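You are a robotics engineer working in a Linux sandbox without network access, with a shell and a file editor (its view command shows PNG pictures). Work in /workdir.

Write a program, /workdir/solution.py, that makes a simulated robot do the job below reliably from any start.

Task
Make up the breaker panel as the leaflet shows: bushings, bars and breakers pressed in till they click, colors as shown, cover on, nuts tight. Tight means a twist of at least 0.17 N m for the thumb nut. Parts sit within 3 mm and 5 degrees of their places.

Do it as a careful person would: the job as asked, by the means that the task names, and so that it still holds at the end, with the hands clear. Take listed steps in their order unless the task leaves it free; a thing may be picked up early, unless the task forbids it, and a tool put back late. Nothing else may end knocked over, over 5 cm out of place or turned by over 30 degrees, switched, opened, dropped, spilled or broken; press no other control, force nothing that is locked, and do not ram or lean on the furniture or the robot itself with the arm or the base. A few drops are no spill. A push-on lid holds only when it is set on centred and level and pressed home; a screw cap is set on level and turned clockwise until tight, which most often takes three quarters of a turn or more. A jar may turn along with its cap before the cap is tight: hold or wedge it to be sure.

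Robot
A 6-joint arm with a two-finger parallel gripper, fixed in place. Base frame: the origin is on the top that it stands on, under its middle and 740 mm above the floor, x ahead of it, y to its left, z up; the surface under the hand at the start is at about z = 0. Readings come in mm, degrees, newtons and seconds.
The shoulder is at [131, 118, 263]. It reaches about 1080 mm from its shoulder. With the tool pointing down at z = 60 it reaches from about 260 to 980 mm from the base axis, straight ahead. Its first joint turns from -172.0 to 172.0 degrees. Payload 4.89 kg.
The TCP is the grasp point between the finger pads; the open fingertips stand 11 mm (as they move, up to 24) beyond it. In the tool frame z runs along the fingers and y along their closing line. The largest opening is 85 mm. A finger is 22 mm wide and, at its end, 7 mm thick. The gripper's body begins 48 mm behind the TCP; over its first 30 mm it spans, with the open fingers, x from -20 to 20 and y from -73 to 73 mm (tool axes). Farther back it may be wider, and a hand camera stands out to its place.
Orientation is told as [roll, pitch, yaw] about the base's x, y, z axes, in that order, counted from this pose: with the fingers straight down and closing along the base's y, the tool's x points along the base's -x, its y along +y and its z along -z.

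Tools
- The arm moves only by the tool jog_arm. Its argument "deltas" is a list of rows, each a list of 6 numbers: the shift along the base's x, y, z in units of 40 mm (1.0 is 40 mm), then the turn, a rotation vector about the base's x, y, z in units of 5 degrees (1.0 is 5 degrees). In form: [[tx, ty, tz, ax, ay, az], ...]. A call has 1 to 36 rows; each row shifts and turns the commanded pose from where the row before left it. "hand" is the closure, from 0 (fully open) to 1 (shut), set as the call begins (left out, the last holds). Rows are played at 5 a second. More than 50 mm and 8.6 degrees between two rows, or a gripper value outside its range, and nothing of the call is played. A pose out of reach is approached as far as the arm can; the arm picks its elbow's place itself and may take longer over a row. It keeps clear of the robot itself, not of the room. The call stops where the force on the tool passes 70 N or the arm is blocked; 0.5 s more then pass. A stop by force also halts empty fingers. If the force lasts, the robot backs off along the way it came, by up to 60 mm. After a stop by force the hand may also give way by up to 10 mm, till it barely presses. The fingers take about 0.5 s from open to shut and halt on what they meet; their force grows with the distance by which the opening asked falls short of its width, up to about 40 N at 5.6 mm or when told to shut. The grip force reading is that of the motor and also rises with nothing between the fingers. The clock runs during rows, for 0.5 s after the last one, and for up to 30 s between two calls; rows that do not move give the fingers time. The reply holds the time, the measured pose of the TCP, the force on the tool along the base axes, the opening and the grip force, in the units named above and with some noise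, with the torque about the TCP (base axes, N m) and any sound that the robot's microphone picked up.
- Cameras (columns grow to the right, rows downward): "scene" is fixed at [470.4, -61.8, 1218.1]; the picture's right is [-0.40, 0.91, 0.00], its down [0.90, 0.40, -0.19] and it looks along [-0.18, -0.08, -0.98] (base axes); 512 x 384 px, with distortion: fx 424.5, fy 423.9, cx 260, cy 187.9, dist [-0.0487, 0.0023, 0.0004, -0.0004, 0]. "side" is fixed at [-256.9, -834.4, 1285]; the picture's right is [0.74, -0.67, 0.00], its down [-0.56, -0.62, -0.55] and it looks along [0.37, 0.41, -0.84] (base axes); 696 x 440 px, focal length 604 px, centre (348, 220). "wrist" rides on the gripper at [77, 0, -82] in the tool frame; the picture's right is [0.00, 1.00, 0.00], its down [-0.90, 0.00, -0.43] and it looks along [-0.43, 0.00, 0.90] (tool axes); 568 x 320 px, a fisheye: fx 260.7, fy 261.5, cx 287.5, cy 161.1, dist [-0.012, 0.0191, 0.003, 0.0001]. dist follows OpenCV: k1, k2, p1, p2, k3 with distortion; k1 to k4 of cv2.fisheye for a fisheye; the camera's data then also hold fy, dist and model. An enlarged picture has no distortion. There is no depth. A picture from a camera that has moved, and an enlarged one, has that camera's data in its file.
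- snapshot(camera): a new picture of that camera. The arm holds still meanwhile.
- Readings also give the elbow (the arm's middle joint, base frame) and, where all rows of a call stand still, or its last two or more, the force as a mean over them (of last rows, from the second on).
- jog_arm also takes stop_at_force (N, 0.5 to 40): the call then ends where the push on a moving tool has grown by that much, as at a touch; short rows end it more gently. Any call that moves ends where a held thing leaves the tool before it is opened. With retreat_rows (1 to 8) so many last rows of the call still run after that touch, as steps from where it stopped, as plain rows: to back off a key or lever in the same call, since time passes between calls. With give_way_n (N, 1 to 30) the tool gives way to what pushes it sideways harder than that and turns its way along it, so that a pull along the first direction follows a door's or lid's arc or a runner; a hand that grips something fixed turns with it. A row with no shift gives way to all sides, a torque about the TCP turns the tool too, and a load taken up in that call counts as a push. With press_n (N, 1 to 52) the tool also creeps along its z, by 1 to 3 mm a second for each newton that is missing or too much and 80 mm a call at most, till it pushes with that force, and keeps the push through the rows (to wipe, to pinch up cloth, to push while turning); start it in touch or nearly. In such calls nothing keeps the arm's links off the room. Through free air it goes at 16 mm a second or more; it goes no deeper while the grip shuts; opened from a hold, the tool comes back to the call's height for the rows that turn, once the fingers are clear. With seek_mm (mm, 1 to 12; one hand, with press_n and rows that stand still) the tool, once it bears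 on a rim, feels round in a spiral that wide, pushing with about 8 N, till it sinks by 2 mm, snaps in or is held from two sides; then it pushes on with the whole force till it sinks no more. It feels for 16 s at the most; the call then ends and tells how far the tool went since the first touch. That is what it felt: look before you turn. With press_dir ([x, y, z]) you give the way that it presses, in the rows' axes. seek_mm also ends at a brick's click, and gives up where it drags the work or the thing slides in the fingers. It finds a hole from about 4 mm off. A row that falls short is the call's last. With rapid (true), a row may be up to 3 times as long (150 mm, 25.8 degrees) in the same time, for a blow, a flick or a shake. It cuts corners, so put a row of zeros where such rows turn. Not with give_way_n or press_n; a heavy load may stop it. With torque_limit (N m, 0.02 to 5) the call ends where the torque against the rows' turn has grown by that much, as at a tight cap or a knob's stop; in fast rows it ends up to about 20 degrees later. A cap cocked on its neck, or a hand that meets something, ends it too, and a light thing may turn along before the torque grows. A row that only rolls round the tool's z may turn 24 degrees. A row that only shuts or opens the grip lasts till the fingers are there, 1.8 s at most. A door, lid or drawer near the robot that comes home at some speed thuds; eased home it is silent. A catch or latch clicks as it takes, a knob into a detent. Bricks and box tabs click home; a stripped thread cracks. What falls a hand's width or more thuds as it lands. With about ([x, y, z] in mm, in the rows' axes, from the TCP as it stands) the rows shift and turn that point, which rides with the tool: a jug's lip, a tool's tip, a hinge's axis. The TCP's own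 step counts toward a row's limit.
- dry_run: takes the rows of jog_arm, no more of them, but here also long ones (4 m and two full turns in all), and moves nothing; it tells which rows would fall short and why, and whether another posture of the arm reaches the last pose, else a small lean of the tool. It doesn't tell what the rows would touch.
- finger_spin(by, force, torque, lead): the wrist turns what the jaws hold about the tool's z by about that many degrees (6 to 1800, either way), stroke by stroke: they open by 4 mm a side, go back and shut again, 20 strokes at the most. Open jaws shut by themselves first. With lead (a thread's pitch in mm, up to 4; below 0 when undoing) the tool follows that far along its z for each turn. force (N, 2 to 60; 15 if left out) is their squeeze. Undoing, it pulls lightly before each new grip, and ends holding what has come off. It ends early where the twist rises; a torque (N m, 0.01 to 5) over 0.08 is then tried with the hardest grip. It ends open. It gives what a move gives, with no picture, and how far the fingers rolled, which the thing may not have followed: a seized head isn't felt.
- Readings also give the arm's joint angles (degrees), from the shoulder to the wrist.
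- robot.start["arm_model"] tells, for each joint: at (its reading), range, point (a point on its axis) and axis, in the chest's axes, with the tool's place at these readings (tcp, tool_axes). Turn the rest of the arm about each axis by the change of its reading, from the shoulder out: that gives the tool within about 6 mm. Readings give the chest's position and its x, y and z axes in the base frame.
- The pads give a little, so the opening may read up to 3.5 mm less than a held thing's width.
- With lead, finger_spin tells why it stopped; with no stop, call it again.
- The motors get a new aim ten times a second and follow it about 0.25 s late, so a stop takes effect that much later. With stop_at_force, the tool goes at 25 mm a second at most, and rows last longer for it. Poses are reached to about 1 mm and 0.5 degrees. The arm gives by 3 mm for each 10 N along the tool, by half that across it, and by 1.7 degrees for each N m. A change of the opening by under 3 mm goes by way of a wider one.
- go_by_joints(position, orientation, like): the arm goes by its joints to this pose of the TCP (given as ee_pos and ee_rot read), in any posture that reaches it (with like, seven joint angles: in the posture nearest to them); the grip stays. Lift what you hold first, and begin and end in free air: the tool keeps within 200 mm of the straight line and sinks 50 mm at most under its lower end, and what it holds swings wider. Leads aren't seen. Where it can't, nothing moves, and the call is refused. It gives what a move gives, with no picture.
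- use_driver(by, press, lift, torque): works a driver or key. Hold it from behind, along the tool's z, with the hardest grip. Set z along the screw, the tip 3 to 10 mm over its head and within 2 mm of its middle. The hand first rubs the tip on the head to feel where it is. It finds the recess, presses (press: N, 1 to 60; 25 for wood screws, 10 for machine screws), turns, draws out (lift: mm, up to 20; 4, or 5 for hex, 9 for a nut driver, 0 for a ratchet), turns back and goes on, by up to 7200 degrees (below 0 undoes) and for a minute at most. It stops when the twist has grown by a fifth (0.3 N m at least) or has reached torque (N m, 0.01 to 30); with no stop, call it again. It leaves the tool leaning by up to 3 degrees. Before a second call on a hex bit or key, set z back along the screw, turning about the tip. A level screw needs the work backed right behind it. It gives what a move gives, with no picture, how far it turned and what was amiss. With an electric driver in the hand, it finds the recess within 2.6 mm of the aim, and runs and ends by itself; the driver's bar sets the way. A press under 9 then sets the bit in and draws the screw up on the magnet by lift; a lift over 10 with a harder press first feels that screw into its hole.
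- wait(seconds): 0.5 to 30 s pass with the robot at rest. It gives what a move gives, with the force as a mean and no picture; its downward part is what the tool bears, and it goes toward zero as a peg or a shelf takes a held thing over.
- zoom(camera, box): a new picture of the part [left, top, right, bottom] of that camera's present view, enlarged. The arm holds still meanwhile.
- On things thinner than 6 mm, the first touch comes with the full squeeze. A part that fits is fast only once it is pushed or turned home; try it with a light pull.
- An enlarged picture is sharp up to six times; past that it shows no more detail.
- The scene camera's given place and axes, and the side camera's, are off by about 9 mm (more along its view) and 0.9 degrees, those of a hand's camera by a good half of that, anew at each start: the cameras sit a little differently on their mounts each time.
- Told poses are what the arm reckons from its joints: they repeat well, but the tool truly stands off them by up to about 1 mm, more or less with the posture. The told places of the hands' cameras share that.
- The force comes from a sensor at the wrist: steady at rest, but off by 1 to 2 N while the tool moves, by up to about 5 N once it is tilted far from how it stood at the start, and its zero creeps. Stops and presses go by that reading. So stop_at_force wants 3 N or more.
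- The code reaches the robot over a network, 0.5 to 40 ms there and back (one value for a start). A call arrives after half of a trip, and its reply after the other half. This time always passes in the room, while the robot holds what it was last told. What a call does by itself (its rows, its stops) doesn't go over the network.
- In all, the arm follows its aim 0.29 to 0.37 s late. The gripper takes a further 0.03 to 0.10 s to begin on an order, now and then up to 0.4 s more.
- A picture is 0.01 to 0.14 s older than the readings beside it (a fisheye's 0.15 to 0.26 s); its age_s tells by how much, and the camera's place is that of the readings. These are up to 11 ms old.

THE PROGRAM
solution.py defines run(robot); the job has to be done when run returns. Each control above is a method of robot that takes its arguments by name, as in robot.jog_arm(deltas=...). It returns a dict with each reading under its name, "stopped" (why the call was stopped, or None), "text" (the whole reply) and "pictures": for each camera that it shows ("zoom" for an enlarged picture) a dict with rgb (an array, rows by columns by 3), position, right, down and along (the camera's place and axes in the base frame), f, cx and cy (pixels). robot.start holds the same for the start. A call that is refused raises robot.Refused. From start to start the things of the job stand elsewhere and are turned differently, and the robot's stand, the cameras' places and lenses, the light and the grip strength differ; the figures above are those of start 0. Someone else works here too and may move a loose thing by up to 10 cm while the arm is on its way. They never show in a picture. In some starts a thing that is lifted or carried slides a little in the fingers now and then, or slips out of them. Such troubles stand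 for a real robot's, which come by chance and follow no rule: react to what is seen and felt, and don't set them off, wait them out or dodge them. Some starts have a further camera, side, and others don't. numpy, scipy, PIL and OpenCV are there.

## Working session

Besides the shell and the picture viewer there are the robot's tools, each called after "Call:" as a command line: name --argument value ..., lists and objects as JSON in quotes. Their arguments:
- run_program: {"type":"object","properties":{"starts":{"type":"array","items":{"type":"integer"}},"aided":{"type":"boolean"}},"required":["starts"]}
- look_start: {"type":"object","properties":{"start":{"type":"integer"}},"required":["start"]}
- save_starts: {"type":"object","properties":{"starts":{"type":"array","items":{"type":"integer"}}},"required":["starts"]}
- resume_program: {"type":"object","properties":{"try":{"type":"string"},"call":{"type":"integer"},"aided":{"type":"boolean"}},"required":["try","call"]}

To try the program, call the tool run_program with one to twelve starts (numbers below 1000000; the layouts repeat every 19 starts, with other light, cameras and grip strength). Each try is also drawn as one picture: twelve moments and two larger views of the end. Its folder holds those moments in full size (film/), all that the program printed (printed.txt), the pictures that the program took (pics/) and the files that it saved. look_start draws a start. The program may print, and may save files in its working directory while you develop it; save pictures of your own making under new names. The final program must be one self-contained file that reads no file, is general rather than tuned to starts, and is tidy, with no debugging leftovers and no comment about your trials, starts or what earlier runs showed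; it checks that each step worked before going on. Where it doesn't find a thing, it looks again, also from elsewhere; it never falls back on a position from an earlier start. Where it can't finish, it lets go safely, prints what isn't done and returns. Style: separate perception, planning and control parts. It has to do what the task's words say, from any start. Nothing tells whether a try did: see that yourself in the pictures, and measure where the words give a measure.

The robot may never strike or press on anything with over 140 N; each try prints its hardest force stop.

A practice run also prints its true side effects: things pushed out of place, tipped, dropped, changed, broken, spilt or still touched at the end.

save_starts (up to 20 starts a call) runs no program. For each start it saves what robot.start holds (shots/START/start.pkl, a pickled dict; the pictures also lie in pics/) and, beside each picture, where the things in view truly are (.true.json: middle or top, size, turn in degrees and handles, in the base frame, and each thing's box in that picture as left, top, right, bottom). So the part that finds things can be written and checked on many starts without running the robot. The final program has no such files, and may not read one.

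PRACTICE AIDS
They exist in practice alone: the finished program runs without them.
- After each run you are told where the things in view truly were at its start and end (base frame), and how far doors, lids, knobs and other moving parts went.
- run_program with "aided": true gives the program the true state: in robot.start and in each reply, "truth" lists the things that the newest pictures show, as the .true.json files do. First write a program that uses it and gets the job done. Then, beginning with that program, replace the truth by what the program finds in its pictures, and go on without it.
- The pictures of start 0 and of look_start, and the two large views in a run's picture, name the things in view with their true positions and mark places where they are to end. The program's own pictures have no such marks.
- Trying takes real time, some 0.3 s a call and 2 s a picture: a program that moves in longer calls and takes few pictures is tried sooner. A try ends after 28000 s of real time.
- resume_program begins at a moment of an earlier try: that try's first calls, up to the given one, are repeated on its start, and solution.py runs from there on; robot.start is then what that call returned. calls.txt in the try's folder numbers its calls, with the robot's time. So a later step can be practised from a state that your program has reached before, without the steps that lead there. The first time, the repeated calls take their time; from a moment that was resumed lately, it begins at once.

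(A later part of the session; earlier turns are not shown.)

```bash
cd /workdir && cat src/e_control.py; cat ed.py harness.py e10.py build.py
```

```text
# ======================================================================================
# Control
# ======================================================================================

class Trouble(Exception):
    """A move did not work out; it may be tried again."""


class Unreachable(Trouble):
    """The arm can't get to a pose."""


class Defeat(Exception):
    """The job can't be finished."""


STILL = [0.0] * 6
ROW_UNITS = np.array([40.0] * 3 + [5.0] * 3)


def rows_along(poses, pace):
    """Rows of at most `pace` mm along a chain of poses, with a gentle start and end."""
    lengths = [max(distance / pace, angle / 7.0, 1e-6) for distance, angle in map(apart, poses, poses[1:])]
    marks = np.r_[0, np.cumsum(lengths)]
    shares = np.ones(int(marks[-1]) + 2 if marks[-1] > 1 else 1)
    shares[[0, -1]] = 0.5
    stops = np.minimum(np.r_[0, np.cumsum(shares)] * marks[-1] / shares.sum(), marks[-1])
    chain = np.array(poses)
    places = np.array([np.interp(stops, marks, column) for column in chain[:, :3, 3].T]).T
    turns = Slerp(marks, Rotation.from_matrix(chain[:, :3, :3]))(stops)
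    return (np.c_[np.diff(places, axis=0), (turns[1:] * turns[:-1].inv()).as_rotvec(degrees=True)] / ROW_UNITS).tolist()


def closure(opening):
    return float(np.clip(1 - opening / 85.5, 0, 1))


def split_drifts(drifts):
    """The camera's told places differ from the tool's by a shift in the base frame and by one in the tool's.

    From pairs of the tool's axes and that difference: the first shift, and what is left unexplained of the last pair.
    """
    matrix = np.vstack([np.diag([0.1, 0.1, 2.0, 0.1, 0.1, 0.1])] + [np.c_[np.eye(3), axes] for axes, _ in drifts])
    values = np.concatenate([np.zeros(6)] + [drift for _, drift in drifts])
    fit = least_squares(lambda shifts: matrix @ shifts - values, np.zeros(6), lambda _: matrix.copy(), loss="soft_l1", f_scale=0.3)
    return fit.x[:3], float(np.linalg.norm(fit.fun[-3:]))


class Arm:
    """The robot's controls, in terms of poses. It keeps the last reading and notes the sounds."""

    def __init__(self, robot):
        self.robot, self.reading, self.lens = robot, robot.start, Lens()
        self.fisheye = robot.start["pictures"]["wrist"]
        self.drifts, self.sounds = [], []
        self.offset = np.zeros(3)   # from the tool's told places to the frame of the pictures, which is the one used
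        self.load = None        # the part in the fingers, with its pose in the tool's frame
        self.load_width = 0.0

    @property
    def told_pose(self):
        return shift(*self.reading["ee_pos"]) @ turn("xyz", self.reading["ee_rot"]) @ TOOL_DOWN

    @property
    def pose(self):
        return shift(*self.offset) @ self.told_pose

    @property
    def opening(self):
        return self.reading["grip_width"]

    @property
    def flipped(self):
        return self.reading["joint angles"][5] < 0

    def call(self, control, **arguments):
        try:
            self.reading = getattr(self.robot, control)(**arguments)
        except self.robot.Refused as refusal:
            raise Trouble(f"{control} was refused: {refusal}")
        self.sounds += [line for line in self.reading["text"].splitlines() if line.startswith("heard")]
        return self.reading["stopped"]

    def holds_load(self):
        return self.load is not None and self.opening > max(3.0, self.load_width - 4.0)

    def check_load(self):
        if self.load and not self.holds_load():
            raise Trouble(f"the {self.load.kind.name} slipped out of the fingers")

    def heard(self, *words):
        return any(word in sound for sound in self.sounds for word in words)

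    def jog(self, rows, **options):
        """Play rows; returns why they were stopped, or None."""
        for start in range(0, len(rows), 36):
            stopped = self.call("jog_arm", deltas=rows[start:start + 36], **options)
            if stopped:
                return stopped
        return None

    def follow(self, legs, pace=45.0, **options):
        """Pass through free air along legs of poses, and check the arrival."""
        rows, here = [], self.pose
        for leg in legs:
            if max(apart(here, leg[-1])) > 0.2:
                rows += rows_along([here, *leg], pace) + [STILL]
                here = leg[-1]
        stopped = self.jog(rows or [STILL], **options)
        self.check_load()
        distance, angle = apart(self.pose, here)
        if stopped:
            raise Trouble(f"the arm was stopped: {stopped}")
        if distance > 6 or angle > 3:
            raise Unreachable(f"the arm fell short by {distance:.0f} mm and {angle:.0f} degrees")

    def move(self, goal, pace=45.0, **options):
        self.follow([[goal]], pace, **options)

    def rise(self, height, pace=30.0):
        self.move(raised(self.pose, height), pace)

    def settle(self, goal, tolerance=0.4):
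        """Trim away what the joints' friction leaves of a move."""
        for _ in range(4):
            error = difference(self.pose, goal)
            if np.hypot(*error[:2]) < tolerance and abs(error[2]) < 1 and np.abs(error[3:]).max() < 0.5:
                break
            self.jog([(0.6 * error / ROW_UNITS).tolist()])

    def touch(self, goal, force, pace=4.0):
        """Move slowly toward a goal; true if something was touched on the way."""
        stopped = self.jog(rows_along([self.pose, goal], pace), stop_at_force=force)
        self.check_load()
        return bool(stopped)

    def press(self, force, seconds=1.0, **options):
        return self.jog([STILL] * round(5 * seconds), press_n=force, press_dir=[0, 0, -1], **options)

    def ease(self):
        """Take the push off what the hand presses on."""
        if self.reading["force"][2] > 3:
            self.jog(rows_along([self.pose, raised(self.pose, 0.3 * self.reading["force"][2])], 10))

    def set_opening(self, opening):
        self.jog([STILL] * 2, hand=closure(opening))

    def flip(self, goal, joints):
        self.call("go_by_joints", position=(goal[:3, 3] - self.offset).tolist(), like=np.insert(joints, 2, 0).tolist(),
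                  orientation=Rotation.from_matrix((goal @ TOOL_DOWN)[:3, :3]).as_euler("xyz", degrees=True).tolist())

    def picture(self, target, radius):
        """An enlarged view of the things within a radius of a point, taken with the arm at rest."""
        for _ in range(3):
            self.call("wait", seconds=0.5)
            local = apply(inverse(self.pose @ CAMERA_IN_TOOL), target)
            distance, size = np.linalg.norm(local), np.array(self.fisheye["rgb"].shape[1::-1])
            half = np.minimum(np.arctan(radius / distance) * self.fisheye["f"], size * [0.37, 0.5])
            middle = unit(local[:2]) * np.arccos(local[2] / distance) * self.fisheye["f"] + [self.fisheye["cx"], self.fisheye["cy"]]
            middle = np.clip(middle, half, size - half)
            reply = self.robot.zoom(camera="wrist", box=[int(edge) for edge in np.r_[middle - half, middle + half]])
            view = View(reply["pictures"]["zoom"], self.lens, distance)
            drift = difference(self.told_pose @ CAMERA_IN_TOOL, view.told)
            self.drifts.append((self.told_pose[:3, :3], drift[:3]))
            self.offset, unexplained = split_drifts(self.drifts)
            if unexplained < 0.7 and np.linalg.norm(drift[3:]) < 0.25:
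                break
        view.screen([(gripper_shape(self.opening), self.pose), (PEDESTAL, np.eye(4))])
        return view
def sub(p,*pairs):
    s=open(p).read()
    for a,b in zip(pairs[::2],pairs[1::2]):
        assert a in s,(p,a); s=s.replace(a,b)
    open(p,'w').write(s)
def between(p,a,b,new):
    s=open(p).read(); i=s.index(a); j=s.index(b,i) if b else len(s); open(p,'w').write(s[:i]+new+s[j:])
A,B,C,D,E,F=('/workdir/src/'+n+'.py' for n in ('a_geometry','b_models','c_perception','d_planning','e_control','f_job'))


# ---------------------------------------------------------------- dev harness
import pickle, time, os, sys, traceback
np.set_printoptions(suppress=True, linewidth=200, precision=2)
LOG = open('log.txt', 'w')
def log(*a): LOG.write(' '.join(map(str, a)) + '\n'); LOG.flush()
def fmt(p): return f'{p[:3,3].round(2)} {Rotation.from_matrix(p[:3,:3]).as_euler("xyz",degrees=True).round(1)}'
class Spy:
    def __init__(s, r):
        s.r = r; s.start = r.start; s.Refused = r.Refused; s.n = STATE['call'] if STATE else 0; s.t0 = time.time()
        if STATE:
            s.start = dict(r.wait(seconds=0.5)); s.n += 1
            s.start['pictures'] = {'wrist': dict(pickle.loads(FISH), rgb=np.zeros((320, 568, 3)))}
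        s.last = s.start
    def __getattr__(s, name):
        def f(**k):
            s.n += 1
            who = '<'.join(fr.name for fr in traceback.extract_stack()[::-1][1:7] if fr.name not in ('call', 'jog', 'follow', 'run', '<module>', '<listcomp>'))
            try: r = getattr(s.r, name)(**k)
            except Exception as e: log(s.n, name, 'REFUSED', e); raise
            if r.get('truth'): s.last_truth = r['truth']['things'] if isinstance(r['truth'], dict) else r['truth']
            if name in ('zoom', 'snapshot'):
                if 'wrist' in s.start.get('pictures', {}) and not os.path.exists('fish.pkl'): pickle.dump({a: b for a, b in s.start['pictures']['wrist'].items() if a != 'rgb'}, open('fish.pkl', 'wb'))
                d = dict(r); d['last'] = {a: b for a, b in s.last.items() if a != 'pictures'}; d['who'] = who
                pickle.dump(d, open(f'z{s.n:04d}.pkl', 'wb')); log(s.n, name, who, k.get('box'))
            elif name != 'dry_run':
                s.last = r
                o = {a: (len(b) if a == 'deltas' else round(b, 2) if isinstance(b, float) else b) for a, b in k.items() if a not in ('press_dir', 'like', 'position', 'orientation')}
                x = [l for l in r['text'].split('\n') if not l.startswith(('joint', 'elbow', 'chest', 'ee_', 'time', 'force:', 'ft_', 'grip', 'mean force'))]
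                log(s.n, name[:3], who[:44], str(o).replace("'", ''), f"t{r['time']:.0f}", r['ee_pos'], r['ee_rot'], 'F', r.get('mean force', r['force']), 'M', r['ft_torque'], 'w', r['grip_width'], ' | '.join(x))
            return r
        return f
ALLK = {k.name: k for k in [COVER, NUT, FEEDER_BUSHING, CABLE_BUSHING, NEUTRAL_BAR, GROUND_BAR, *BREAKERS.values()]}
def save(job, name, **more):
    sc = job.scene; pl = lambda ps: [(p.kind.name, p.pose, p.score) for p in ps]
    d = dict(mount=job.arm.lens.mount, white=job.arm.lens.white, offsets=[job.arm.offset], drifts=job.arm.drifts, panel=sc.panel, leaflet=sc.leaflet, ground=sc.ground,
             order=[s.kind.name for s in job.steps if s.kind.slots], done=[s.done for s in job.steps], call=job.arm.robot.n,
             loose=pl(sc.loose), fitted=pl(sc.fitted), lead=(job.lead.kind.name, job.lead.pose), failed=sc.failed, load=job.arm.load and pl([job.arm.load]), load_width=job.arm.load_width, **more)
    pickle.dump(d, open(f'state_{name}.pkl', 'wb')); log('SAVED', name, 'at call', d['call'], 'real', round(time.time() - job.arm.robot.t0))
def restore(job, d):
    sc = job.scene; lp = lambda ps: [Part(ALLK[n], p, s) for n, p, s in ps]
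    job.arm.drifts = d.get('drifts', []); job.arm.lens.mount, job.arm.lens.white, offs, sc.panel, sc.leaflet, sc.ground, job.lead = (d[k] for k in ('mount', 'white', 'offsets', 'panel', 'leaflet', 'ground', 'lead'))
    job.arm.offset = np.median(offs, 0)
    job.lead = Part(ALLK[job.lead[0]], job.lead[1]) if isinstance(job.lead, tuple) else Part(NUT, shift(*job.lead))
    job.steps = list_steps([ALLK[n] for n in d['order']])
    for s, x in zip(job.steps, d['done']): s.done = x
    sc.loose, sc.fitted = lp(d['loose']), lp(d['fitted']); job.arm.load = d['load'] and lp(d['load'])[0]; job.arm.load_width = d['load_width']
def spy_on(owner, name, show):
    old = getattr(owner, name) if owner else globals()[name]
    def new(*a, **k):
        t = time.process_time(); r = old(*a, **k); log('  ', name.upper(), show(r, *a), f'{time.process_time() - t:.1f}s'); return r
    setattr(owner, name, new) if owner else globals().__setitem__(name, new)
def fpart(p): return p and f'{p.kind.name} {p.middle.round(1)} up {p.pose[2, :3].round(2)} h {heading(p.pose):.0f} s {p.score:.2f}'
spy_on(None, 'find_in_hand', lambda r, v, kind, tool, held: (kind.name, None if r is None else difference(held, r).round(1).tolist()))
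spy_on(None, 'nut_height', lambda r, *a: r)
spy_on(None, 'find_panel', lambda r, *a: round(r[0], 2))
spy_on(None, 'find_leaflet', lambda r, *a: round(r[0], 2))
spy_on(None, 'find_parts', lambda r, *a: [fpart(p) for p in r] if len(r) < 5 else (len(r), sorted(round(p.score, 2) for p in r)[:4]))
spy_on(None, 'plan_relocation', lambda r, sc, part, st: (fpart(part), r and (r.pinch.width, r.flipped, fmt(r.tool @ TOOL_DOWN), fmt(r.place @ TOOL_DOWN), (r.place @ inverse(r.pinch.hold))[2, :3].round(2))))
spy_on(None, 'find_tumbled', lambda r, v, k, m, reach, *a: (reach, m.round(), fpart(r)))
spy_on(None, 'plan_drag', lambda r, *a: r and (fmt(r[0] @ TOOL_DOWN), r[1]))
spy_on(None, 'plan_press', lambda r, *a: r and fmt(r[0] @ TOOL_DOWN))
spy_on(None, 'plan_retreat', lambda r, *a: r is not None and fmt(r @ TOOL_DOWN))
spy_on(Scout, 'inspect', lambda r, s, p: fpart(p))
_print = print
def print(*a): _print(*a); log('PRINT', *a)
import re
IDX = int((re.findall(r'start(\d+)', os.getcwd()) or [0])[0]); RNG = np.random.default_rng(IDX); CUR = {}
_follow = Arm.follow
def follow(self, legs, pace=45.0, **o):
    if self.load and pace == 32.0 and CUR.pop('drop', False):
        rows, here = [], self.pose
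        for leg in legs:
            if max(apart(here, leg[-1])) > 0.2: rows += rows_along([here, *leg], pace) + [STILL]; here = leg[-1]
        k = int(len(rows) * RNG.uniform(0.35, 1.0)); self.jog(rows[:k]); self.check_load(); log('INDUCED')
        self.jog((rows[k:] + [STILL] * 2)[:2], hand=closure(self.opening + 6)); self.set_opening(0); raise Trouble('(dropped)')
    return _follow(self, legs, pace, **o)
Arm.follow = follow
_advance = Job.advance
def advance(self, step):
    CUR['n'] = CUR.get('n', 0) + 1; save(self, f"a{CUR['n']}")
    if time.time() - self.arm.robot.t0 > LIMIT: raise Defeat('DEV TIME LIMIT')
    return _advance(self, step)
Job.advance = advance
_complete = Job.complete
def complete(self, step):
    i = self.steps.index(step); log('STEP', i, step)
    if SKIP and not SKIP[IDX % len(SKIP)][0] <= i < SKIP[IDX % len(SKIP)][1]:
        step.done = True; return
    CUR['drop'] = RNG.random() < PDROP * (0.5 if i < 5 and not SKIP else 1)
    _complete(self, step)
Job.complete = complete
_init = Job.__init__
def init(self, robot):
    _init(self, Spy(robot))
    if STATE: restore(self, STATE); self.prepare = lambda: None; self.scene.failed = STATE['failed']
Job.__init__ = init
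_print0 = _print
def _print(*a):
    CUR['p'] = CUR.get('p', 0) + 1
    if CUR['p'] <= 3 or not re.search('slipped|dropped|fingers missed', a[0]) and CUR.setdefault('q', []).append(1) is None and len(CUR['q']) < 7 or a[0].startswith(('Not', 'The', 'stop', 'EXC')): _print0(*[str(x)[:150] for x in a])
SKIP, PDROP, LIMIT = [], 0.12 * (IDX % 3 > 0), 3900
"""build.py            -> final solution.py
   build.py exp.py [state.pkl] -> dev solution.py"""
import sys,glob,pickle,base64
s=''.join(open(f).read() for f in sorted(glob.glob('/workdir/src/[a-g]_*.py')))
if len(sys.argv)>1:
    s+=open('/workdir/harness.py').read()
    if len(sys.argv)>2: s+='STATE = pickle.loads(%r)\n'%open(glob.glob(sys.argv[2])[0],'rb').read(); print('resume at',pickle.load(open(glob.glob(sys.argv[2])[0],'rb'))['call'])
    else: s+='STATE = None\n'
    s+='FISH = %r\n'%open('/workdir/runs/013_start7/fish.pkl','rb').read()
    s+=open(sys.argv[1]).read()
    s+='''
_run = run
def run(robot):
    try: _run(robot)
    except Exception as e: log(traceback.format_exc()); _print('EXC', repr(e)[:150], [(f.name, f.lineno) for f in traceback.extract_tb(e.__traceback__)[-3:]])
'''
compile(s,'solution.py','exec'); open('/workdir/solution.py','w').write(s)
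```

```bash
cd /workdir && sed -n 1,330p src/f_job.py
```

```text
# ======================================================================================
# The job
# ======================================================================================

SURVEY_STATIONS = [(340, -75), (590, -80), (590, -56), (340, -33), (590, -32), (590, -8), (590, 16), (360, 35)]
CALIBRATION_STATIONS = [(-70, 250, -90, 25), (70, 250, -90, 25), (70, 260, 0, 0), (-70, 260, 0, 15),
                        (-40, 270, 70, 25), (-20, 370, -45, 0)]
SEARCH_STATIONS = [(0, 3), (-70, 28), (70, 28), (0, -20)]
CLOSE_STATIONS = [(-50, 22), (50, 22), (0, -12)]
SEARCH_REACH, SURE, MOVES_PER_STEP = 150.0, 0.55, 24


class Rover:
    """Takes the hand and its camera about the scene, and picks things up and puts them down."""

    def __init__(self, arm, scene):
        self.arm, self.scene = arm, scene

    def space(self, opening=0.0):
        return Space(self.scene.things(), max(self.arm.opening, opening), self.arm.load)

    def travel(self, goal, flipped=False, opening=None):
        arm, scene = self.arm, self.scene
        if flipped != arm.flipped:
            self.travel(hub(scene, arm.flipped), arm.flipped)
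            arm.flip(hub(scene, flipped), joints_for(hub(scene, flipped), flipped))
        space = self.space(opening or 0)
        legs = plan_route(scene, space, arm.pose, goal, flipped)
        if legs is None and space.gap(arm.pose, flipped) < 15:
            roomier = plan_retreat(self.space(), arm.pose, flipped)
            if roomier is not None and not arm.touch(roomier, 10):
                legs = plan_route(scene, space, arm.pose, goal, flipped)
        if legs is None:
            raise Unreachable("no clear way for the arm")
        arm.follow(legs, 32.0 if arm.load else 45.0, **({} if opening is None else {"hand": closure(opening)}))

    def look(self, target, radius, distance, azimuth, slant):
        """A view of a point from the wished station, or from the nearest one that the arm can get to."""
        for station in itertools.islice(plan_stations(self.scene, target, distance, azimuth, slant), 10):
            try:
                self.travel(station, False, 85)
            except Unreachable:
                continue
            return self.arm.picture(target, radius)
        raise Trouble("no station to look from")

    def lower(self, tool):
        """Come down to a pose, minding what is in the way."""
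        arm = self.arm
        over = backed(tool, min(40, arm.pose[2, 3] - tool[2, 3]))
        arm.move(raised(over, arm.pose[2, 3] - over[2, 3]))
        if any(arm.touch(pose, 7) for pose in ([over] if abs(tool[2, 1]) > 0.05 else []) + [tool]):
            raise Trouble("the hand met something on its way down")
        arm.settle(tool)

    def grasp(self, transfer):
        """Close the fingers on a part from over it."""
        arm, part, pinch = self.arm, transfer.part, transfer.pinch
        self.lower(transfer.tool)
        arm.set_opening(0)
        if part.kind.family == "bar" and pinch.width == part.kind.grip_width and self.scene.stands(part) and arm.opening > 6:
            arm.set_opening(pinch.width + 3.5)
            arm.touch(raised(transfer.tool, -6), 4, pace=1.5)
            if arm.opening > pinch.width + 4.7:
                arm.rise(3.0, pace=3.0)
            arm.set_opening(0)
        if not max(4, pinch.width - 4.5) < arm.opening < pinch.opening - 6:
            raise Trouble(f"the fingers missed the {part.kind.name}")
        held = inverse(arm.pose) @ transfer.tool @ inverse(pinch.hold)
        held[1, 3] -= apply(held, pinch.hold[:3, 3])[1]
        arm.load, arm.load_width = Part(part.kind, held), min(arm.opening, pinch.width)

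    def carry(self, tool):
        """Lift the load clear and bring it over a pose of the tool."""
        arm, space = self.arm, self.space()
        start, lifted = arm.pose, backed(arm.pose, 30)
        clear = drawn_clear(lifted, space.hand)
        if arm.touch(lifted, 20):
            arm.touch(start, 25)
            self.let_go(min(85, arm.opening + 8))
            raise Trouble("it is caught on something")
        if apart(lifted, clear)[0] > 1:
            arm.move(clear, 15)
        self.travel(space.lifted(tool, CARRY_HEIGHT), arm.flipped)

    def let_go(self, opening):
        arm = self.arm
        arm.ease()
        arm.load = None
        arm.set_opening(opening)
        way = [backed(arm.pose, 30)] if abs(arm.pose[2, 1]) > 0.05 else []
        if any(arm.touch(pose, 12) for pose in way) or arm.touch(self.space().lifted(raised(arm.pose, 20), 105), 12):
            raise Trouble("the hand caught on something on its way up")

    def set_down(self, tool):
        """From over a pose, put the load on the table, feeling for it."""
        arm = self.arm
        arm.settle(raised(tool, arm.pose[2, 3] - tool[2, 3]))
        lowest = self.scene.table[2, 3] + 0.5 - apply(tool, hand_points(round(arm.opening)))[:, 2].min()
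        if not arm.touch(raised(tool, 14), 6):
            arm.touch(raised(tool, max(lowest, -25)), 4, pace=1.2)
        self.let_go(min(85, arm.opening + 14))

    def drag(self, tool, way, flipped):
        """Draw a part along under the shut fingers."""
        arm = self.arm
        self.travel(raised(tool, HOVER), flipped, 0)
        if arm.touch(raised(tool, -25), 4):
            arm.jog(rows_along([arm.pose, shift(*way) @ arm.pose], 3), press_n=6, press_dir=[0, 0, -1], give_way_n=12)
        self.let_go(0)


class Scout:
    """Finds out what stands where."""

    def __init__(self, rover):
        self.rover, self.scene, self.lens = rover, rover.scene, rover.arm.lens

    def survey(self, round_):
        stations = [(radius + 35 * round_, azimuth + 9 * round_ * (-1) ** round_) for radius, azimuth in SURVEY_STATIONS]
        return [self.rover.look(apply(shift(*SHOULDER[:2]) @ turn("z", azimuth), [radius, 0, 0]), 260, 520, azimuth, 3)
                for radius, azimuth in stations]

    def find_fixtures(self):
        """Find the panel and the leaflet roughly; returns the views of the table."""
        for round_ in range(3):
            views = self.survey(round_)
            self.lens.balance(views)
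            panel_score, panel = find_panel(views)
            leaflet_score, leaflet = find_leaflet(views, panel)
            if panel_score > 0.6 and leaflet_score > 0.25:
                self.scene.panel, self.scene.leaflet = panel, leaflet
                return views
        raise Trouble("the panel or the leaflet can't be found")

    def calibrate_on_panel(self):
        scene, views = self.scene, []
        for round_ in range(3):
            views += [self.rover.look(apply(scene.panel, [-10, y, DECK_Z]), 130, distance + 20 * round_,
                                      heading(scene.panel) + azimuth + 12 * round_, slant)
                      for y, distance, azimuth, slant in CALIBRATION_STATIONS]
            panel = calibrate(views, self.lens, scene.panel)
            if panel is not None:
                scene.panel = panel
                return
            self.lens.mount = np.eye(4)
        raise Trouble("the views of the panel don't agree")

    def read_order(self, views):
        """The breakers that the leaflet shows, from slot 1 on."""
        scene = self.scene
        score, leaflet = find_leaflet(views, scene.panel)
        scene.leaflet = leaflet if score > 0.25 else scene.leaflet
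        for distance, around, slant in ((280, 0, 35), (320, 20, 42), (320, -20, 28), (380, 0, 45)):
            view = self.rover.look(apply(scene.leaflet, LEAFLET_VIEW_MIDDLE), 85, distance, heading(scene.leaflet) + around, slant)
            reading = read_leaflet(view, scene.leaflet)
            if reading is not None:
                scene.leaflet, order = reading
                return order
        raise Trouble("the leaflet can't be read")

    def take_stock(self, views, wanted):
        scene = self.scene
        for view in views:
            view.screen(scene.fixtures())
        scene.loose = find_parts(views, wanted, scene.table, scene.panel[:3, 3], 620)
        corners = [apply(part.pose, part.kind.corners) for part in scene.loose] + [apply(scene.panel, PANEL.corners())]
        scene.ground = ConvexHull(np.vstack(corners)[:, :2]).equations

    def inspect(self, part):
        """Look at a standing part from where the hand is, and make sure that it lies about where it was thought to."""
        view = self.rover.arm.picture(part.middle, part.kind.radius + 30)
        seen = refit(view, part.kind, part.pose)
        if seen.score < 0.6:
            seen = max([seen] + find_parts([view], [part.kind], self.scene.table, part.middle, 25), key=lambda one: one.score)
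        if seen.score < 0.45:
            self.scene.loose.remove(part)
            raise Trouble(f"the {part.kind.name} is no longer where it was")
        spin = wrap(heading(seen.pose) - heading(part.pose))
        spin = (spin + part.kind.period / 2) % part.kind.period - part.kind.period / 2 if part.kind.period else 0
        before, part.pose = part.pose, shift(*seen.pose[:3, 3]) @ turn("z", heading(part.pose) + spin)
        if apart(before, part.pose)[0] > 12 or abs(spin) > 10:
            raise Trouble(f"the {part.kind.name} has been moved")

    def look_in_hand(self, guess):
        """The load's pose in the tool's frame, as the camera sees it; None if it isn't seen near the guess."""
        arm, kind = self.rover.arm, self.rover.arm.load.kind
        middle = apply(arm.pose @ guess, [kind.grip_offset, 0, kind.bounds[1, 2] / 2])
        view = arm.picture(middle, min(kind.radius, 100 if kind is COVER else 60) + 18)
        arm.check_load()
        return find_in_hand(view, kind, arm.pose, guess)

    def views_of(self, middle, radius, distance, stations):
        views = [self.rover.look(middle, radius, distance, bearing(middle) + around, slant) for around, slant in stations]
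        for view in views:
            view.screen(self.scene.fixtures() + [(part.kind.shape, part.pose) for part in self.scene.fitted])
        return views

    def still_there(self, views, part):
        view = clearest(views, part.middle)
        if not self.scene.stands(part):
            seen = refit_freely(views, part.kind, part.pose)
            return seen.score > 0.5 and np.all(seen.off(part.pose) < (2.5, 2.5, 5))
        return view.sees(apply(part.pose, part.kind.corners)).mean() < 0.7 or refit(view, part.kind, part.pose).score > 0.45

    def look_closely(self, part, views, guesses):
        """A part that was made out roughly in some views, as closer ones show it."""
        scene = self.scene
        scene.loose.append(part)
        try:
            close = self.views_of(part.middle, part.kind.size + 40, 230, CLOSE_STATIONS)
        finally:
            scene.loose.remove(part)
        for view in close:
            view.screen([(other.kind.shape, other.pose) for other in scene.loose])
        return find_tumbled(close + views[:1], part.kind, np.r_[part.middle[:2], scene.table[2, 3]], 36, [part.pose, *guesses])

    def check_leaflet(self):
        """See where the leaflet stands now: a falling part may have shifted it."""
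        scene = self.scene
        for around in (0, -25):
            view = self.rover.look(apply(scene.leaflet, [40, -30, 0]), 260, 520, heading(scene.leaflet) + around, 3)
            score, leaflet = find_leaflet([view], scene.panel)
            if score > 0.3:
                scene.leaflet = leaflet
                return

    def search_around(self, middle, steps, lead):
        """Check the parts near a point, and look there for those that the steps need. Returns the doubtful finds."""
        scene, doubtful = self.scene, []
        views = self.views_of(middle, SEARCH_REACH + 40, 340, SEARCH_STATIONS)
        scene.loose = [part for part in scene.loose
                       if np.hypot(*(part.middle - middle)[:2]) > SEARCH_REACH or self.still_there(views, part)]
        for view in views:
            view.screen([(part.kind.shape, part.pose) for part in scene.loose])
        for kind in missing(scene, steps):
            guesses = [scene.panel @ step.place for step in steps[:1] if step.kind is kind] + [lead.pose] * (lead.kind is kind)
            standing = [part.pose for part in find_parts(views[:1], [kind], scene.table, middle, SEARCH_REACH, scene.loose)]
            part = find_tumbled(views, kind, np.r_[middle[:2], scene.table[2, 3]], SEARCH_REACH, standing + guesses)
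            if part.score > 0.24 and not (part.score > 0.6 and scene.stands(levelled(part, scene.table))):
                part = self.look_closely(part, views, guesses)
            if part.score > SURE:
                scene.loose.append(levelled(part, scene.table))
                for view in views:
                    view.screen([(kind.shape, part.pose)])
            else:
                doubtful.append(levelled(part, scene.table))
        return doubtful

    def account_for(self, steps, lead):
        """Search, from where a part was last known to be, till every part that some steps need is known.

        The longer the search lasts, the less clear a find has to be. A second round looks from elsewhere.
        """
        scene, doubtful = self.scene, []
        spots = plan_search(scene, lead.middle)
        if missing(scene, steps) and Space([(LEAFLET, scene.leaflet)], 0).distances(spots[0][None]).min() < 200:
            self.check_leaflet()
        for count, middle in enumerate(spots + [spot + [55, -45, 0] for spot in spots]):
            if not missing(scene, steps):
                return
            try:
                doubtful += self.search_around(middle, steps, lead)
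            except Trouble as trouble:
                print(f"searching: {trouble}")
            least = np.interp(count, [1, 3, len(spots)], [SURE, 0.48, 0.38])
            for part in sorted(doubtful, key=lambda find: -find.score):
                if part.score > least and part.kind in missing(scene, steps) and not any(map(part.overlaps, scene.loose)):
                    scene.loose.append(part)
        if missing(scene, steps):
            raise Defeat(f"the {missing(scene, steps)[0].name} can't be found")


def missing(scene, steps):
    return list((Counter(step.kind for step in steps) - Counter(part.kind for part in scene.loose)).elements())


class Fitter:
    """Puts the held part into its place, each family in its own way. `tool` is the pose that has it seated."""

    def __init__(self, rover):
        self.rover, self.arm, self.scene = rover, rover.arm, rover.scene

    def height_over(self, tool):
        return self.arm.pose[2, 3] - tool[2, 3]

    def click_in(self, tool):
        """Press what is under the hand home, and make sure that it clicks."""
        arm = self.arm
        arm.touch(raised(tool, -5), 12, pace=2.5)
        for seek in (2.5, 4.0):
            if not arm.heard("snap"):
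                arm.press(18, **({"seek_mm": seek} if self.height_over(tool) > 2.5 else {}))
                arm.check_load()
        if not arm.heard("snap"):
            if self.height_over(tool) < 3:
                arm.load = None
            raise Trouble("it didn't click")

    def press_home(self, tool, flipped):
        """With the shut fingers, press down a part that has fallen into its seat; it may have clicked as it fell."""
        self.rover.travel(raised(tool, HOVER), flipped, 0)
        self.rover.lower(raised(tool, 17))
        self.arm.touch(raised(tool, -4), 10, pace=2.0)
        self.arm.press(24)
        self.arm.ease()
        if abs(self.height_over(tool)) > 2.5:
            raise Trouble("it doesn't go home")
        self.rover.let_go(0)

    def fit_bushing(self, step, tool):
        self.rover.lower(raised(tool, 11))
        self.click_in(tool)
        self.rover.let_go(step.kind.grip_width + 7)

    def fit_bar(self, step, tool):
        """The wall keeps the holding hand from going all the way down: it leans, lets the bar drop in and then presses on it."""
        arm, goal = self.arm, self.scene.panel @ step.place
        tool = goal @ turn("y", BAR_ROLL) @ inverse(goal) @ tool
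        self.rover.lower(raised(tool, 12))
        arm.touch(raised(tool, 5), 4, pace=1.5)
        arm.load = None
        arm.set_opening(step.kind.grip_width + 4.5)
        tool[:3, 3] = apply(goal, step.kind.press_point) - fingertip_reach(0) * tool[:3, 2]
        arm.move(backed(tool, 14), 10)
        arm.set_opening(0)
        if not arm.heard("snap"):
            self.click_in(tool)
```

```bash
cd /workdir && sed -n 330,560p src/f_job.py
```

```text
            self.click_in(tool)
        self.rover.let_go(7)

    def fit_breaker(self, step, tool):
        """It comes down a little aside, to clear its neighbour."""
        self.rover.lower(raised(shift(*self.scene.panel[:3, 1] * -2) @ tool, 24))
        self.arm.move(raised(tool, 22), 3)
        self.arm.settle(raised(tool, 22))
        self.click_in(tool)
        self.rover.let_go(step.kind.grip_width + 10)

    def slip_over_studs(self, tool, slack, force):
        """Lower what is held till it is within some slack of its place, feeling round for the studs if it stops short."""
        self.rover.lower(raised(tool, 21))
        self.arm.touch(raised(tool, -3), force, pace=2.0)
        for seek in (3.0, 6.0):
            if self.height_over(tool) > slack:
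                self.arm.press(force, seek_mm=seek)
                self.arm.check_load()
        if self.height_over(tool) > slack:
            raise Trouble("it doesn't go onto the stud")

    def fit_cover(self, step, tool):
        self.slip_over_studs(tool, 3.5, 13)
        self.rover.let_go(step.kind.grip_width + 7)

    def fit_nut(self, step, tool):
        self.slip_over_studs(tool, 8.5, 5)
        self.rover.let_go(step.kind.grip_width + 7)
        self.tighten(step)

    def nut_height(self, seat):
        height = nut_height(self.arm.picture(apply(seat, [0, 0, 10]), 28), seat)
        if height is None:
            raise Trouble("the nut isn't on its stud")
        return height

    def tighten(self, step):
        """Run a nut down in light strokes that keep clear of the toggles, and then twist it tight."""
        arm, seat = self.arm, self.scene.panel @ step.place
        start, flipped = plan_strokes(self.scene, step, arm.flipped)
        self.rover.travel(raised(start, 30), flipped, 30)
        self.rover.lower(start)
        for _ in range(4):
            height = self.nut_height(seat)
            if height < 0.6:
                break
            for _ in range(int(360 * (height - 0.2) / STROKE)):
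                arm.jog([STILL] * 2 + [[0, 0, 0, 0, 0, -STROKE / 20]] * 4, hand=closure(NUT.grip_width - 2))
                back = difference(arm.pose, start) / ROW_UNITS * [0.2, 0.2, 0.2, 0, 0, 0.25]
                arm.jog([STILL] * 2 + [back.tolist()] * 4, hand=closure(29.5))
        for torque in [0.27] * 6 + [0.22] * 3:
            arm.move(start)
            arm.call("finger_spin", by=STROKE - 5, lead=1.0, torque=torque)
            if "rose to the torque" in arm.reading["text"]:
                break
        else:
            raise Trouble("the nut doesn't get tight")
        arm.move(start)
        if self.nut_height(seat) > 1.5:
            raise Trouble("the nut is tight but not down on the cover")
        arm.rise(30)


class Job:
    """The steps in their order, each tried again from what is seen if it goes wrong."""

    def __init__(self, robot):
        self.arm, self.scene, self.steps = Arm(robot), Scene(), []
        self.rover = Rover(self.arm, self.scene)
        self.scout, self.fitter = Scout(self.rover), Fitter(self.rover)
        self.lead = None        # the part last dealt with, where it is thought to be

    @property
    def open_steps(self):
        return [step for step in self.steps if not step.done]

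    def prepare(self):
        self.arm.move(raised(self.arm.pose, max(0, 400 - self.arm.pose[2, 3])))
        views = self.scout.find_fixtures()
        self.scout.calibrate_on_panel()
        self.steps = list_steps(self.scout.read_order(views))
        self.scout.take_stock(views, [step.kind for step in self.steps])
        self.lead = Part(self.steps[0].kind, self.scene.panel)

    def pick(self, transfer):
        """Take hold of a part. Unless that works out, it has to be looked for anew."""
        scene, part = self.scene, transfer.part
        self.lead = part
        scene.failed.append(transfer.tool)
        self.rover.travel(transfer.hover(scene), transfer.flipped, transfer.pinch.opening)
        if scene.stands(part):
            self.scout.inspect(part)
        scene.loose.remove(part)
        self.rover.grasp(transfer)

    def put_down(self, tool):
        load = self.arm.load
        self.rover.carry(tool)
        self.lead = Part(load.kind, tool @ load.pose)
        self.rover.set_down(tool)

    def mark_done(self, step):
        self.scene.fitted.append(Part(step.kind, self.scene.panel @ step.place))
        self.scene.failed.clear()
        step.done = True

    def fit(self, step, transfer):
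        """Take a part, bring it to its place and fit it, allowing for what it slides in the fingers on the way."""
        arm, goal = self.arm, self.scene.panel @ step.place
        self.pick(transfer)
        held = arm.load.pose
        first, noticeable = self.scout.look_in_hand(held), (1.0, 1.5)
        if first is None:
            first, noticeable = held, (3.0, 3.0)
        elif np.any(np.greater(apart(held, first), (5.5, 6))):
            held = first
        self.rover.carry(tool_for(goal, held, step.kind, transfer.place))
        second = self.scout.look_in_hand(first)
        if second is None:
            raise Trouble("it sits askew in the fingers")
        if np.any(np.greater(apart(first, second), noticeable)):
            held = second @ inverse(first) @ held
        arm.load.pose, self.lead = held, Part(step.kind, goal)
        arm.sounds.clear()
        getattr(self.fitter, "fit_" + step.kind.family)(step, tool_for(goal, held, step.kind, transfer.place))
        self.mark_done(step)

    def finish_in_place(self, step, part):
        """Finish a step whose part lies in its seat already; false if it isn't there or can't be dealt with so."""
        scene, family = self.scene, step.kind.family
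        if np.any(part.off(scene.panel @ step.place) > (2.2, {"cover": 2, "nut": 9.5}.get(family, 13), 1 if family == "cover" else 5)):
            return False
        press = None if family in ("cover", "nut") else plan_press(scene, step, part)
        if press is None and family not in ("cover", "nut"):
            return False
        scene.loose.remove(part)
        self.lead = part
        if press:
            scene.failed.append(press[0])
            self.fitter.press_home(*press)
        elif family == "nut":
            self.fitter.tighten(step)
        self.mark_done(step)
        return True

    def relocate(self, parts, step):
        """Lay one of some parts on a free spot; if none can be pinched, draw one to where there is more room."""
        scene = self.scene
        for part in parts:
            transfer = plan_relocation(scene, part, step)
            if transfer:
                self.pick(transfer)
                return self.put_down(transfer.place)
        drag = plan_drag(scene, parts[0])
        if drag:
            scene.failed.append(drag[0])
            scene.loose.remove(parts[0])
            self.lead = Part(parts[0].kind, shift(*drag[1]) @ parts[0].pose)
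            self.rover.drag(*drag)
        elif scene.failed:
            scene.failed.clear()
        else:
            raise Defeat(f"the {parts[0].kind.name} can't be got hold of")

    def advance(self, step):
        """Make one move toward a step. A part that has tumbled comes first: it is fitted from where it lies, or righted."""
        scene = self.scene
        self.scout.account_for(self.open_steps, self.lead)
        parts = [part for part in scene.loose if not scene.stands(part)][:1] or [part for part in scene.loose if part.kind is step.kind]
        if parts[0].kind is not step.kind:
            return self.relocate(parts, next(later for later in self.open_steps if later.kind is parts[0].kind))
        if self.finish_in_place(step, parts[0]):
            return None
        handy = scene.stands(parts[0]) or (tilt(parts[0].pose) < 20 and step.kind.family != "bar")
        transfer = plan_fit(scene, step, parts) if handy else None
        return self.fit(step, transfer) if transfer else self.relocate(parts, step)

    def free_hand(self):
        """Put down what is still held, and get the hand up into the clear."""
        arm = self.arm
        if arm.load:
            self.lead = Part(arm.load.kind, arm.pose @ arm.load.pose)
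        place = plan_return(self.scene, arm.load, arm.pose, arm.opening, arm.flipped) if arm.holds_load() else None
        if place is None:
            self.rover.let_go(min(85, arm.opening + 6))
        else:
            self.put_down(place)

    def attempt(self, move, *arguments):
        """Make a move; true if it worked out. If not, the hand is freed for the next one."""
        for action in [functools.partial(move, *arguments)] + [self.free_hand] * 3:
            try:
                action()
                return action != self.free_hand
            except Trouble as trouble:
                print(f"{', '.join(map(str, arguments)) or 'on the way'}: {trouble}")
        return False

    def complete(self, step):
        for _ in range(MOVES_PER_STEP):
            self.attempt(self.advance, step)
            if step.done:
                return
        raise Defeat(f"the {step} doesn't work out")

    def withdraw(self):
        if self.scene.panel is not None:
            self.rover.travel(hub(self.scene, self.arm.flipped), self.arm.flipped)

    def carry_out(self):
        if not any(self.attempt(self.prepare) for _ in range(3)):
            raise Defeat("the panel and its leaflet can't be made out")
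        for step in self.steps:
            self.complete(step)


def run(robot):
    job = Job(robot)
    try:
        job.carry_out()
    except Defeat as defeat:
        print(f"stopped: {defeat}")
    job.attempt(job.withdraw)
    undone = "; ".join(map(str, job.open_steps)) if job.steps else "everything"
    print(f"Not done: {undone}" if undone else "The panel is made up.")
```

```bash
cd /workdir && cat t21.py; cat dev.py st.py t15.py t16.py; ls runs | tail -30
```

```text
from st import *
from collections import defaultdict
FAM=sys.argv[1]
def cases():
  for f in sorted(glob.glob('runs/028*/log.txt')):
    run=f.split('/')[1]; n=0; cur=None; z=None
    for l in open(f):
        m=re.match(r'(\d+) (\w+) (\S+)',l)
        if m and m[2]=='zoom': z=int(m[1])
        m=re.search(r"INSPECT (.*) \[(.*)\] up .* h (\S+) s (\S+)",l)
        if m: cur=dict(run=run,kind=ALLK[m[1]],mid=np.array(m[2].split(),float),h=float(m[3]),s=float(m[4]),z=[z])
        if 'FIND_IN_HAND' in l and cur:
            cur['z'].append(z)
            if len(cur['z'])==3:
                if cur['kind'].family==FAM: yield cur
                cur=None
        if l.startswith('PRINT'): cur=None
ims=[]; R=defaultdict(list)
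for c in cases():
    sc,steps,d=load(c['run']); k=c['kind']; d['off'],_=split_drifts(d['drifts'])
    g=shift(*c['mid'][:2],sc.table[2,3])@turn('z',c['h'])@shift(*-k.bounds.mean(0)[:2])
    v,T=zview(c['run'],c['z'][0],d,dist=200); v,T=zview(c['run'],c['z'][0],d,dist=np.linalg.norm(v.eye-c['mid']))
    p=refit(v,k,g); R['insp'].append([c['s'],p.score,*difference(g,p.pose)[[0,1,5]]])
    vs=[]
    for n in c['z'][1:]:
        v,T=zview(c['run'],n,d,dist=200)
        if not vs: held=inverse(T)@p.pose
        vs.append(zview(c['run'],n,d,dist=np.linalg.norm(v.eye-apply(T@held,[k.grip_offset,0,k.bounds[1,2]/2]))))
    for name,sx in (('free',3),('lock',0)):
        gs=[held]; ag=[]
        for v,T in vs:
            pads=shift(*apply(T,[0,0,fingertip_reach(k.grip_width)-4]))@turn('z',np.degrees(np.arctan2(-T[0,1],T[1,1])))
            pose,a=fit_outline([v],k.shape,T@gs[-1],pads,(sx,.9,3,.9,min(6,200/k.radius),.9*bool(k.period))); gs.append(inverse(T)@pose); ag.append(a)
            if name=='lock' and len(ims)<8: ims.append(cv2.resize(draw(v,[(k.shape,pose)]),(420,420)))
        R[name].append([*difference(gs[0],gs[1])[[0,1,2,4]],*difference(gs[1],gs[2])[[0,1,2,4]],*ag])
for k,v in R.items(): print(k,len(v),'\n med',np.median(v,0),'\n std',np.std(v,0),'\n min',np.min(v,0),'\n max',np.max(v,0))
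mont('o.png',ims,4)
import glob,pickle,time,sys
for f in sorted(glob.glob('/workdir/src/[a-g]_*.py')): exec(compile(open(f).read(),f,'exec'))
from mont import mont
from off import L
np.set_printoptions(suppress=True,linewidth=170,precision=2)
def toolpose(r): return shift(*r['ee_pos'])@turn('xyz',r['ee_rot'])@TOOL_DOWN
def view(run,name,lens,dist):
    p=L(run,name); return View(p,lens,dist,[(gripper_shape(p['last']['grip_width']),toolpose(p['last'])),(PEDESTAL,np.eye(4))])
def draw(v,items,im=None):
    im=(np.clip(v.rgb/v.lens.white*170,0,255)*(.6+.4*(v.weights()>0)[...,None])).astype('u1').copy() if im is None else im
    for sh,pose in items:
        for u in v.project(visible_outline(v,sh,pose)[0]): cv2.circle(im,(int(u[0]*16),int(u[1]*16)),14,(0,255,0),-1,cv2.LINE_AA,4)
    return im
def fmt(p): return f'{p[:3,3].round(2)} {heading(p):.2f}'
ALLK = {k.name: k for k in [COVER, NUT, FEEDER_BUSHING, CABLE_BUSHING, NEUTRAL_BAR, GROUND_BAR, *BREAKERS.values()]}
def state(run,name):
    d=pickle.load(open(glob.glob(f'/workdir/runs/{run}*/state_{name}.pkl')[0],'rb')); d['lens']=Lens(d['mount'],d['white']); d['off']=np.median(d['offsets'],0); return d
def zview(run,n,d,point=None,dist=None):
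    p=L(run,f'z{n:04d}'); T=shift(*d['off'])@toolpose(p['last'])
    v=View(p,d['lens'],dist or np.linalg.norm(np.array(p['position'])-(apply(T,point) if point is not None else 0)),[(gripper_shape(p['last']['grip_width']),T),(PEDESTAL,np.eye(4))]); return v,T
from dev import *
import re
def load(run,name=None):
    if '_' not in run: run='028_start'+run
    name=name or 'a%d'%max(int(re.search(r'state_a(\d+)',f)[1]) for f in glob.glob(f'/workdir/runs/{run}/state_a*.pkl'))
    d=state(run+'/../'+run,name); sc=Scene(); sc.panel,sc.leaflet,sc.ground=d['panel'],d['leaflet'],d['ground']
    sc.loose=[Part(ALLK[n],p,s) for n,p,s in d['loose']]; sc.fitted=[Part(ALLK[n],p,s) for n,p,s in d['fitted']]
    steps=list_steps([ALLK[n] for n in d['order']])
    for s,x in zip(steps,d['done']): s.done=x
    d['run']=run
    return sc,[s for s in steps if not s.done],d
def mk(kind,middle,up,long):
    """bar-like pose from its middle, the part's direction that is up and the heading of its y axis"""
    R=resting(unit(np.array(up,float))); R=turn('z',long-yaw_of(R[:3,1]))@R
    return Part(kind,shift(*(np.array(middle)-apply(R,kind.bounds.mean(0))))@R)
from st import *
for run,part in (('46',None),('49',None),('44',mk(NEUTRAL_BAR,[132.6,-268.5,7.5],[1,0,.06],-5))):
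    sc,steps,d=load(run,'a8' if run=='44' else None)
    if part: sc.loose.append(part)
    part=[p for p in sc.loose if not sc.stands(p)][-1]; print(run,part.middle,part.pose[2,:3])
    sp=functools.lru_cache()(lambda o:Space(sc.things(),o)); rows=[]
    for c,p in pinches(part):
        T=part.pose@p.grasp; s=sp(round(p.opening)); g=min(s.hand_gap(backed(T,dz)) for dz in (0,12,25,40))
        rows.append((g,p,T))
    rows.sort(key=lambda r:-r[0]); ok=[r for r in rows if r[0]>1.5]; print(len(rows),len(ok),np.array([r[0] for r in rows[:5]]))
    arm=[(r,f) for r in ok for f in (False,True) if sp(round(r[1].opening)).gap(r[2],f)>0]; print('arm ok',len(arm))
    print('take',[(round(r[0],1),f,(r[2]@TOOL_DOWN)[:3,2].round(2).tolist(),Transfer(part,r[1],f).can_take(sc)) for r,f in arm[:8]])
from st import *
ims=[]
for run in ['028_start%d'%i for i in (39,41,42,43,45,47,48,50)]:
    sc,steps,d=load(run); out=[]
    txt=open(f'runs/{run}/log.txt').read()
    ns=[int(n) for n in re.findall(r'^(\d+) zoom picture<nut_height',txt,re.M)][:10 if '39' not in run else 3]
    for n in ns:
        v,T=zview(run,n,d,dist=150); sgn=1 if T[1,3]>-190 else -1
        seat=sc.panel@shift(0,sgn*STUD_Y,NUT_Z)
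        v,T=zview(run,n,d,dist=np.linalg.norm(v.eye-apply(seat,[0,0,10])))
        g=raised(seat,3); p,a=fit_outline([v],NUT.shape,g,g,(0.5,0.5,6,0,0,0))
        fr=shift(*g[:3,3])@turn('z',heading(T))
        p2,a2=fit_outline([v],NUT.shape,g,fr,(0.3,2,6,0,0,0))
        out.append(f'{n}: {(inverse(seat)@p)[2,3]:.2f}/{a:.2f} {(inverse(fr)@p2)[:2,3].round(1)} {(inverse(seat)@p2)[2,3]:.2f}/{a2:.2f}')
        if n in(574,532): ims+= [draw(v,[(NUT.shape,p)]),draw(v,[(NUT.shape,p2)])]
    print(run,' | '.join(out))
mont('o.png',[cv2.resize(i,(420,420)) for i in ims],4)
025_start25
025_start26
025_start27
025_start28
025_start29
025_start30
025_start31
025_start32
025_start33
025_start34
025_start35
026_start36
026_start37
026_start38
027_start38
028_start39
028_start40
028_start41
028_start42
028_start43
028_start44
028_start45
028_start46
028_start47
028_start48
028_start49
028_start50
029_start44
029_start46
029_start49
```

```bash
cd /workdir && export OMP_NUM_THREADS=1 OPENBLAS_NUM_THREADS=1; (python t21.py breaker; python t21.py cover) > /tmp/o1 2>&1 & (python t21.py nut; python t21.py bushing) > /tmp/o2 2>&1; wait; cat /tmp/o1 /tmp/o2
```

```text
insp 75 
 med [ 0.84  0.97  0.   -0.    0.07] 
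 std [0.08 0.04 0.04 0.04 0.27] 
 min [ 0.64  0.82 -0.15 -0.13 -0.46] 
 max [0.97 1.   0.06 0.23 0.51]
free 75 
 med [-0.7  -0.18  1.64 -0.16 -0.03  0.11 -0.03 -0.09  0.96  0.97] 
 std [0.39 0.64 0.57 0.31 0.4  0.42 0.5  0.43 0.03 0.02] 
 min [-2.18 -1.7  -0.64 -2.23 -2.45 -0.77 -1.45 -2.58  0.84  0.87] 
 max [0.3  1.03 2.72 0.26 1.27 1.41 2.45 1.83 1.   1.  ]
lock 75 
 med [-0.54 -0.12  0.89 -0.51 -0.05  0.05  0.1  -0.02  0.95  0.96] 
 std [0.31 0.6  0.67 0.33 0.43 0.4  0.62 0.37 0.04 0.04] 
 min [-2.25 -1.71 -0.44 -2.17 -3.   -0.79 -0.96 -2.37  0.77  0.81] 
 max [0.07 1.02 3.12 0.4  1.56 1.28 3.87 1.51 0.99 1.  ]
insp 7 
 med [ 0.7   0.61 -0.04 -0.03  0.2 ] 
 std [0.05 0.04 0.13 0.07 0.27] 
 min [ 0.63  0.57 -0.23 -0.09 -0.44] 
 max [0.77 0.7  0.22 0.13 0.36]
free 7 
 med [-0.04 -0.26  0.31 -0.08  0.14  0.35  0.93  0.29  0.69  0.58] 
 std [0.4  0.36 0.25 0.14 0.3  0.22 0.3  0.5  0.04 0.05] 
 min [-0.41 -0.61  0.18 -0.18 -0.4   0.1   0.62 -0.45  0.6   0.55] 
 max [0.87 0.5  0.94 0.21 0.58 0.77 1.48 1.16 0.74 0.67]
lock 7 
 med [-0.03  0.06  0.31 -0.06  0.06  0.29  0.73  0.24  0.69  0.58] 
 std [0.13 0.29 0.3  0.12 0.12 0.31 0.61 0.31 0.06 0.06] 
 min [-0.24 -0.35  0.17 -0.13 -0.13 -0.3  -0.71 -0.4   0.61  0.52] 
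 max [0.26 0.53 1.08 0.17 0.28 0.77 1.28 0.75 0.8  0.7 ]
insp 15 
 med [0.87 0.95 0.   0.02 0.  ] 
 std [0.05 0.17 0.03 0.04 0.  ] 
 min [ 0.76  0.51 -0.06 -0.06  0.  ] 
 max [0.92 1.   0.05 0.07 0.  ]
free 15 
 med [ 0.14 -0.22  0.48  1.42 -0.39 -0.04  0.35 -0.17  1.    1.  ] 
 std [0.36 0.45 0.5  1.58 0.45 0.23 0.53 1.73 0.01 0.  ] 
 min [-0.63 -0.7  -0.58 -2.03 -1.15 -0.39 -0.61 -4.73  0.96  0.98] 
 max [0.52 1.02 1.27 3.04 0.58 0.36 1.66 2.79 1.   1.  ]
lock 15 
 med [ 0.36 -0.2   0.08  1.48 -0.04 -0.06 -0.07 -0.17  1.    1.  ] 
 std [0.3  0.45 0.36 1.36 0.51 0.26 0.85 1.76 0.01 0.01] 
 min [-0.37 -0.69 -0.54 -1.98 -1.66 -0.55 -1.24 -4.68  0.95  0.94] 
 max [0.76 1.03 0.84 3.16 0.73 0.38 2.36 3.61 1.   1.  ]
insp 60 
 med [ 0.79  0.82 -0.    0.01  0.  ] 
 std [0.07 0.11 0.03 0.03 0.  ] 
 min [ 0.61  0.52 -0.05 -0.05 -0.  ] 
 max [0.96 0.99 0.05 0.05 0.  ]
free 60 
 med [-0.87 -0.23  1.47 -0.42 -0.09  0.01 -0.05 -0.14  0.94  0.95] 
 std [0.33 0.44 0.67 0.62 0.38 0.25 0.66 0.58 0.06 0.02] 
 min [-1.65 -1.19 -2.38 -4.35 -1.28 -1.09 -0.78 -1.07  0.56  0.88] 
 max [-0.01  1.04  2.65  0.45  0.43  0.52  3.82  3.7   1.    0.99]
lock 60 
 med [-0.12 -0.24  0.35 -0.36 -0.04  0.01 -0.06 -0.16  0.93  0.93] 
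 std [0.31 0.43 0.58 0.82 0.38 0.26 0.62 1.01 0.06 0.06] 
 min [-1.28 -1.23 -1.86 -4.15 -1.81 -1.1  -1.25 -4.08  0.57  0.72] 
 max [0.45 1.   2.26 1.5  1.04 0.52 2.56 3.78 0.99 0.98]
```

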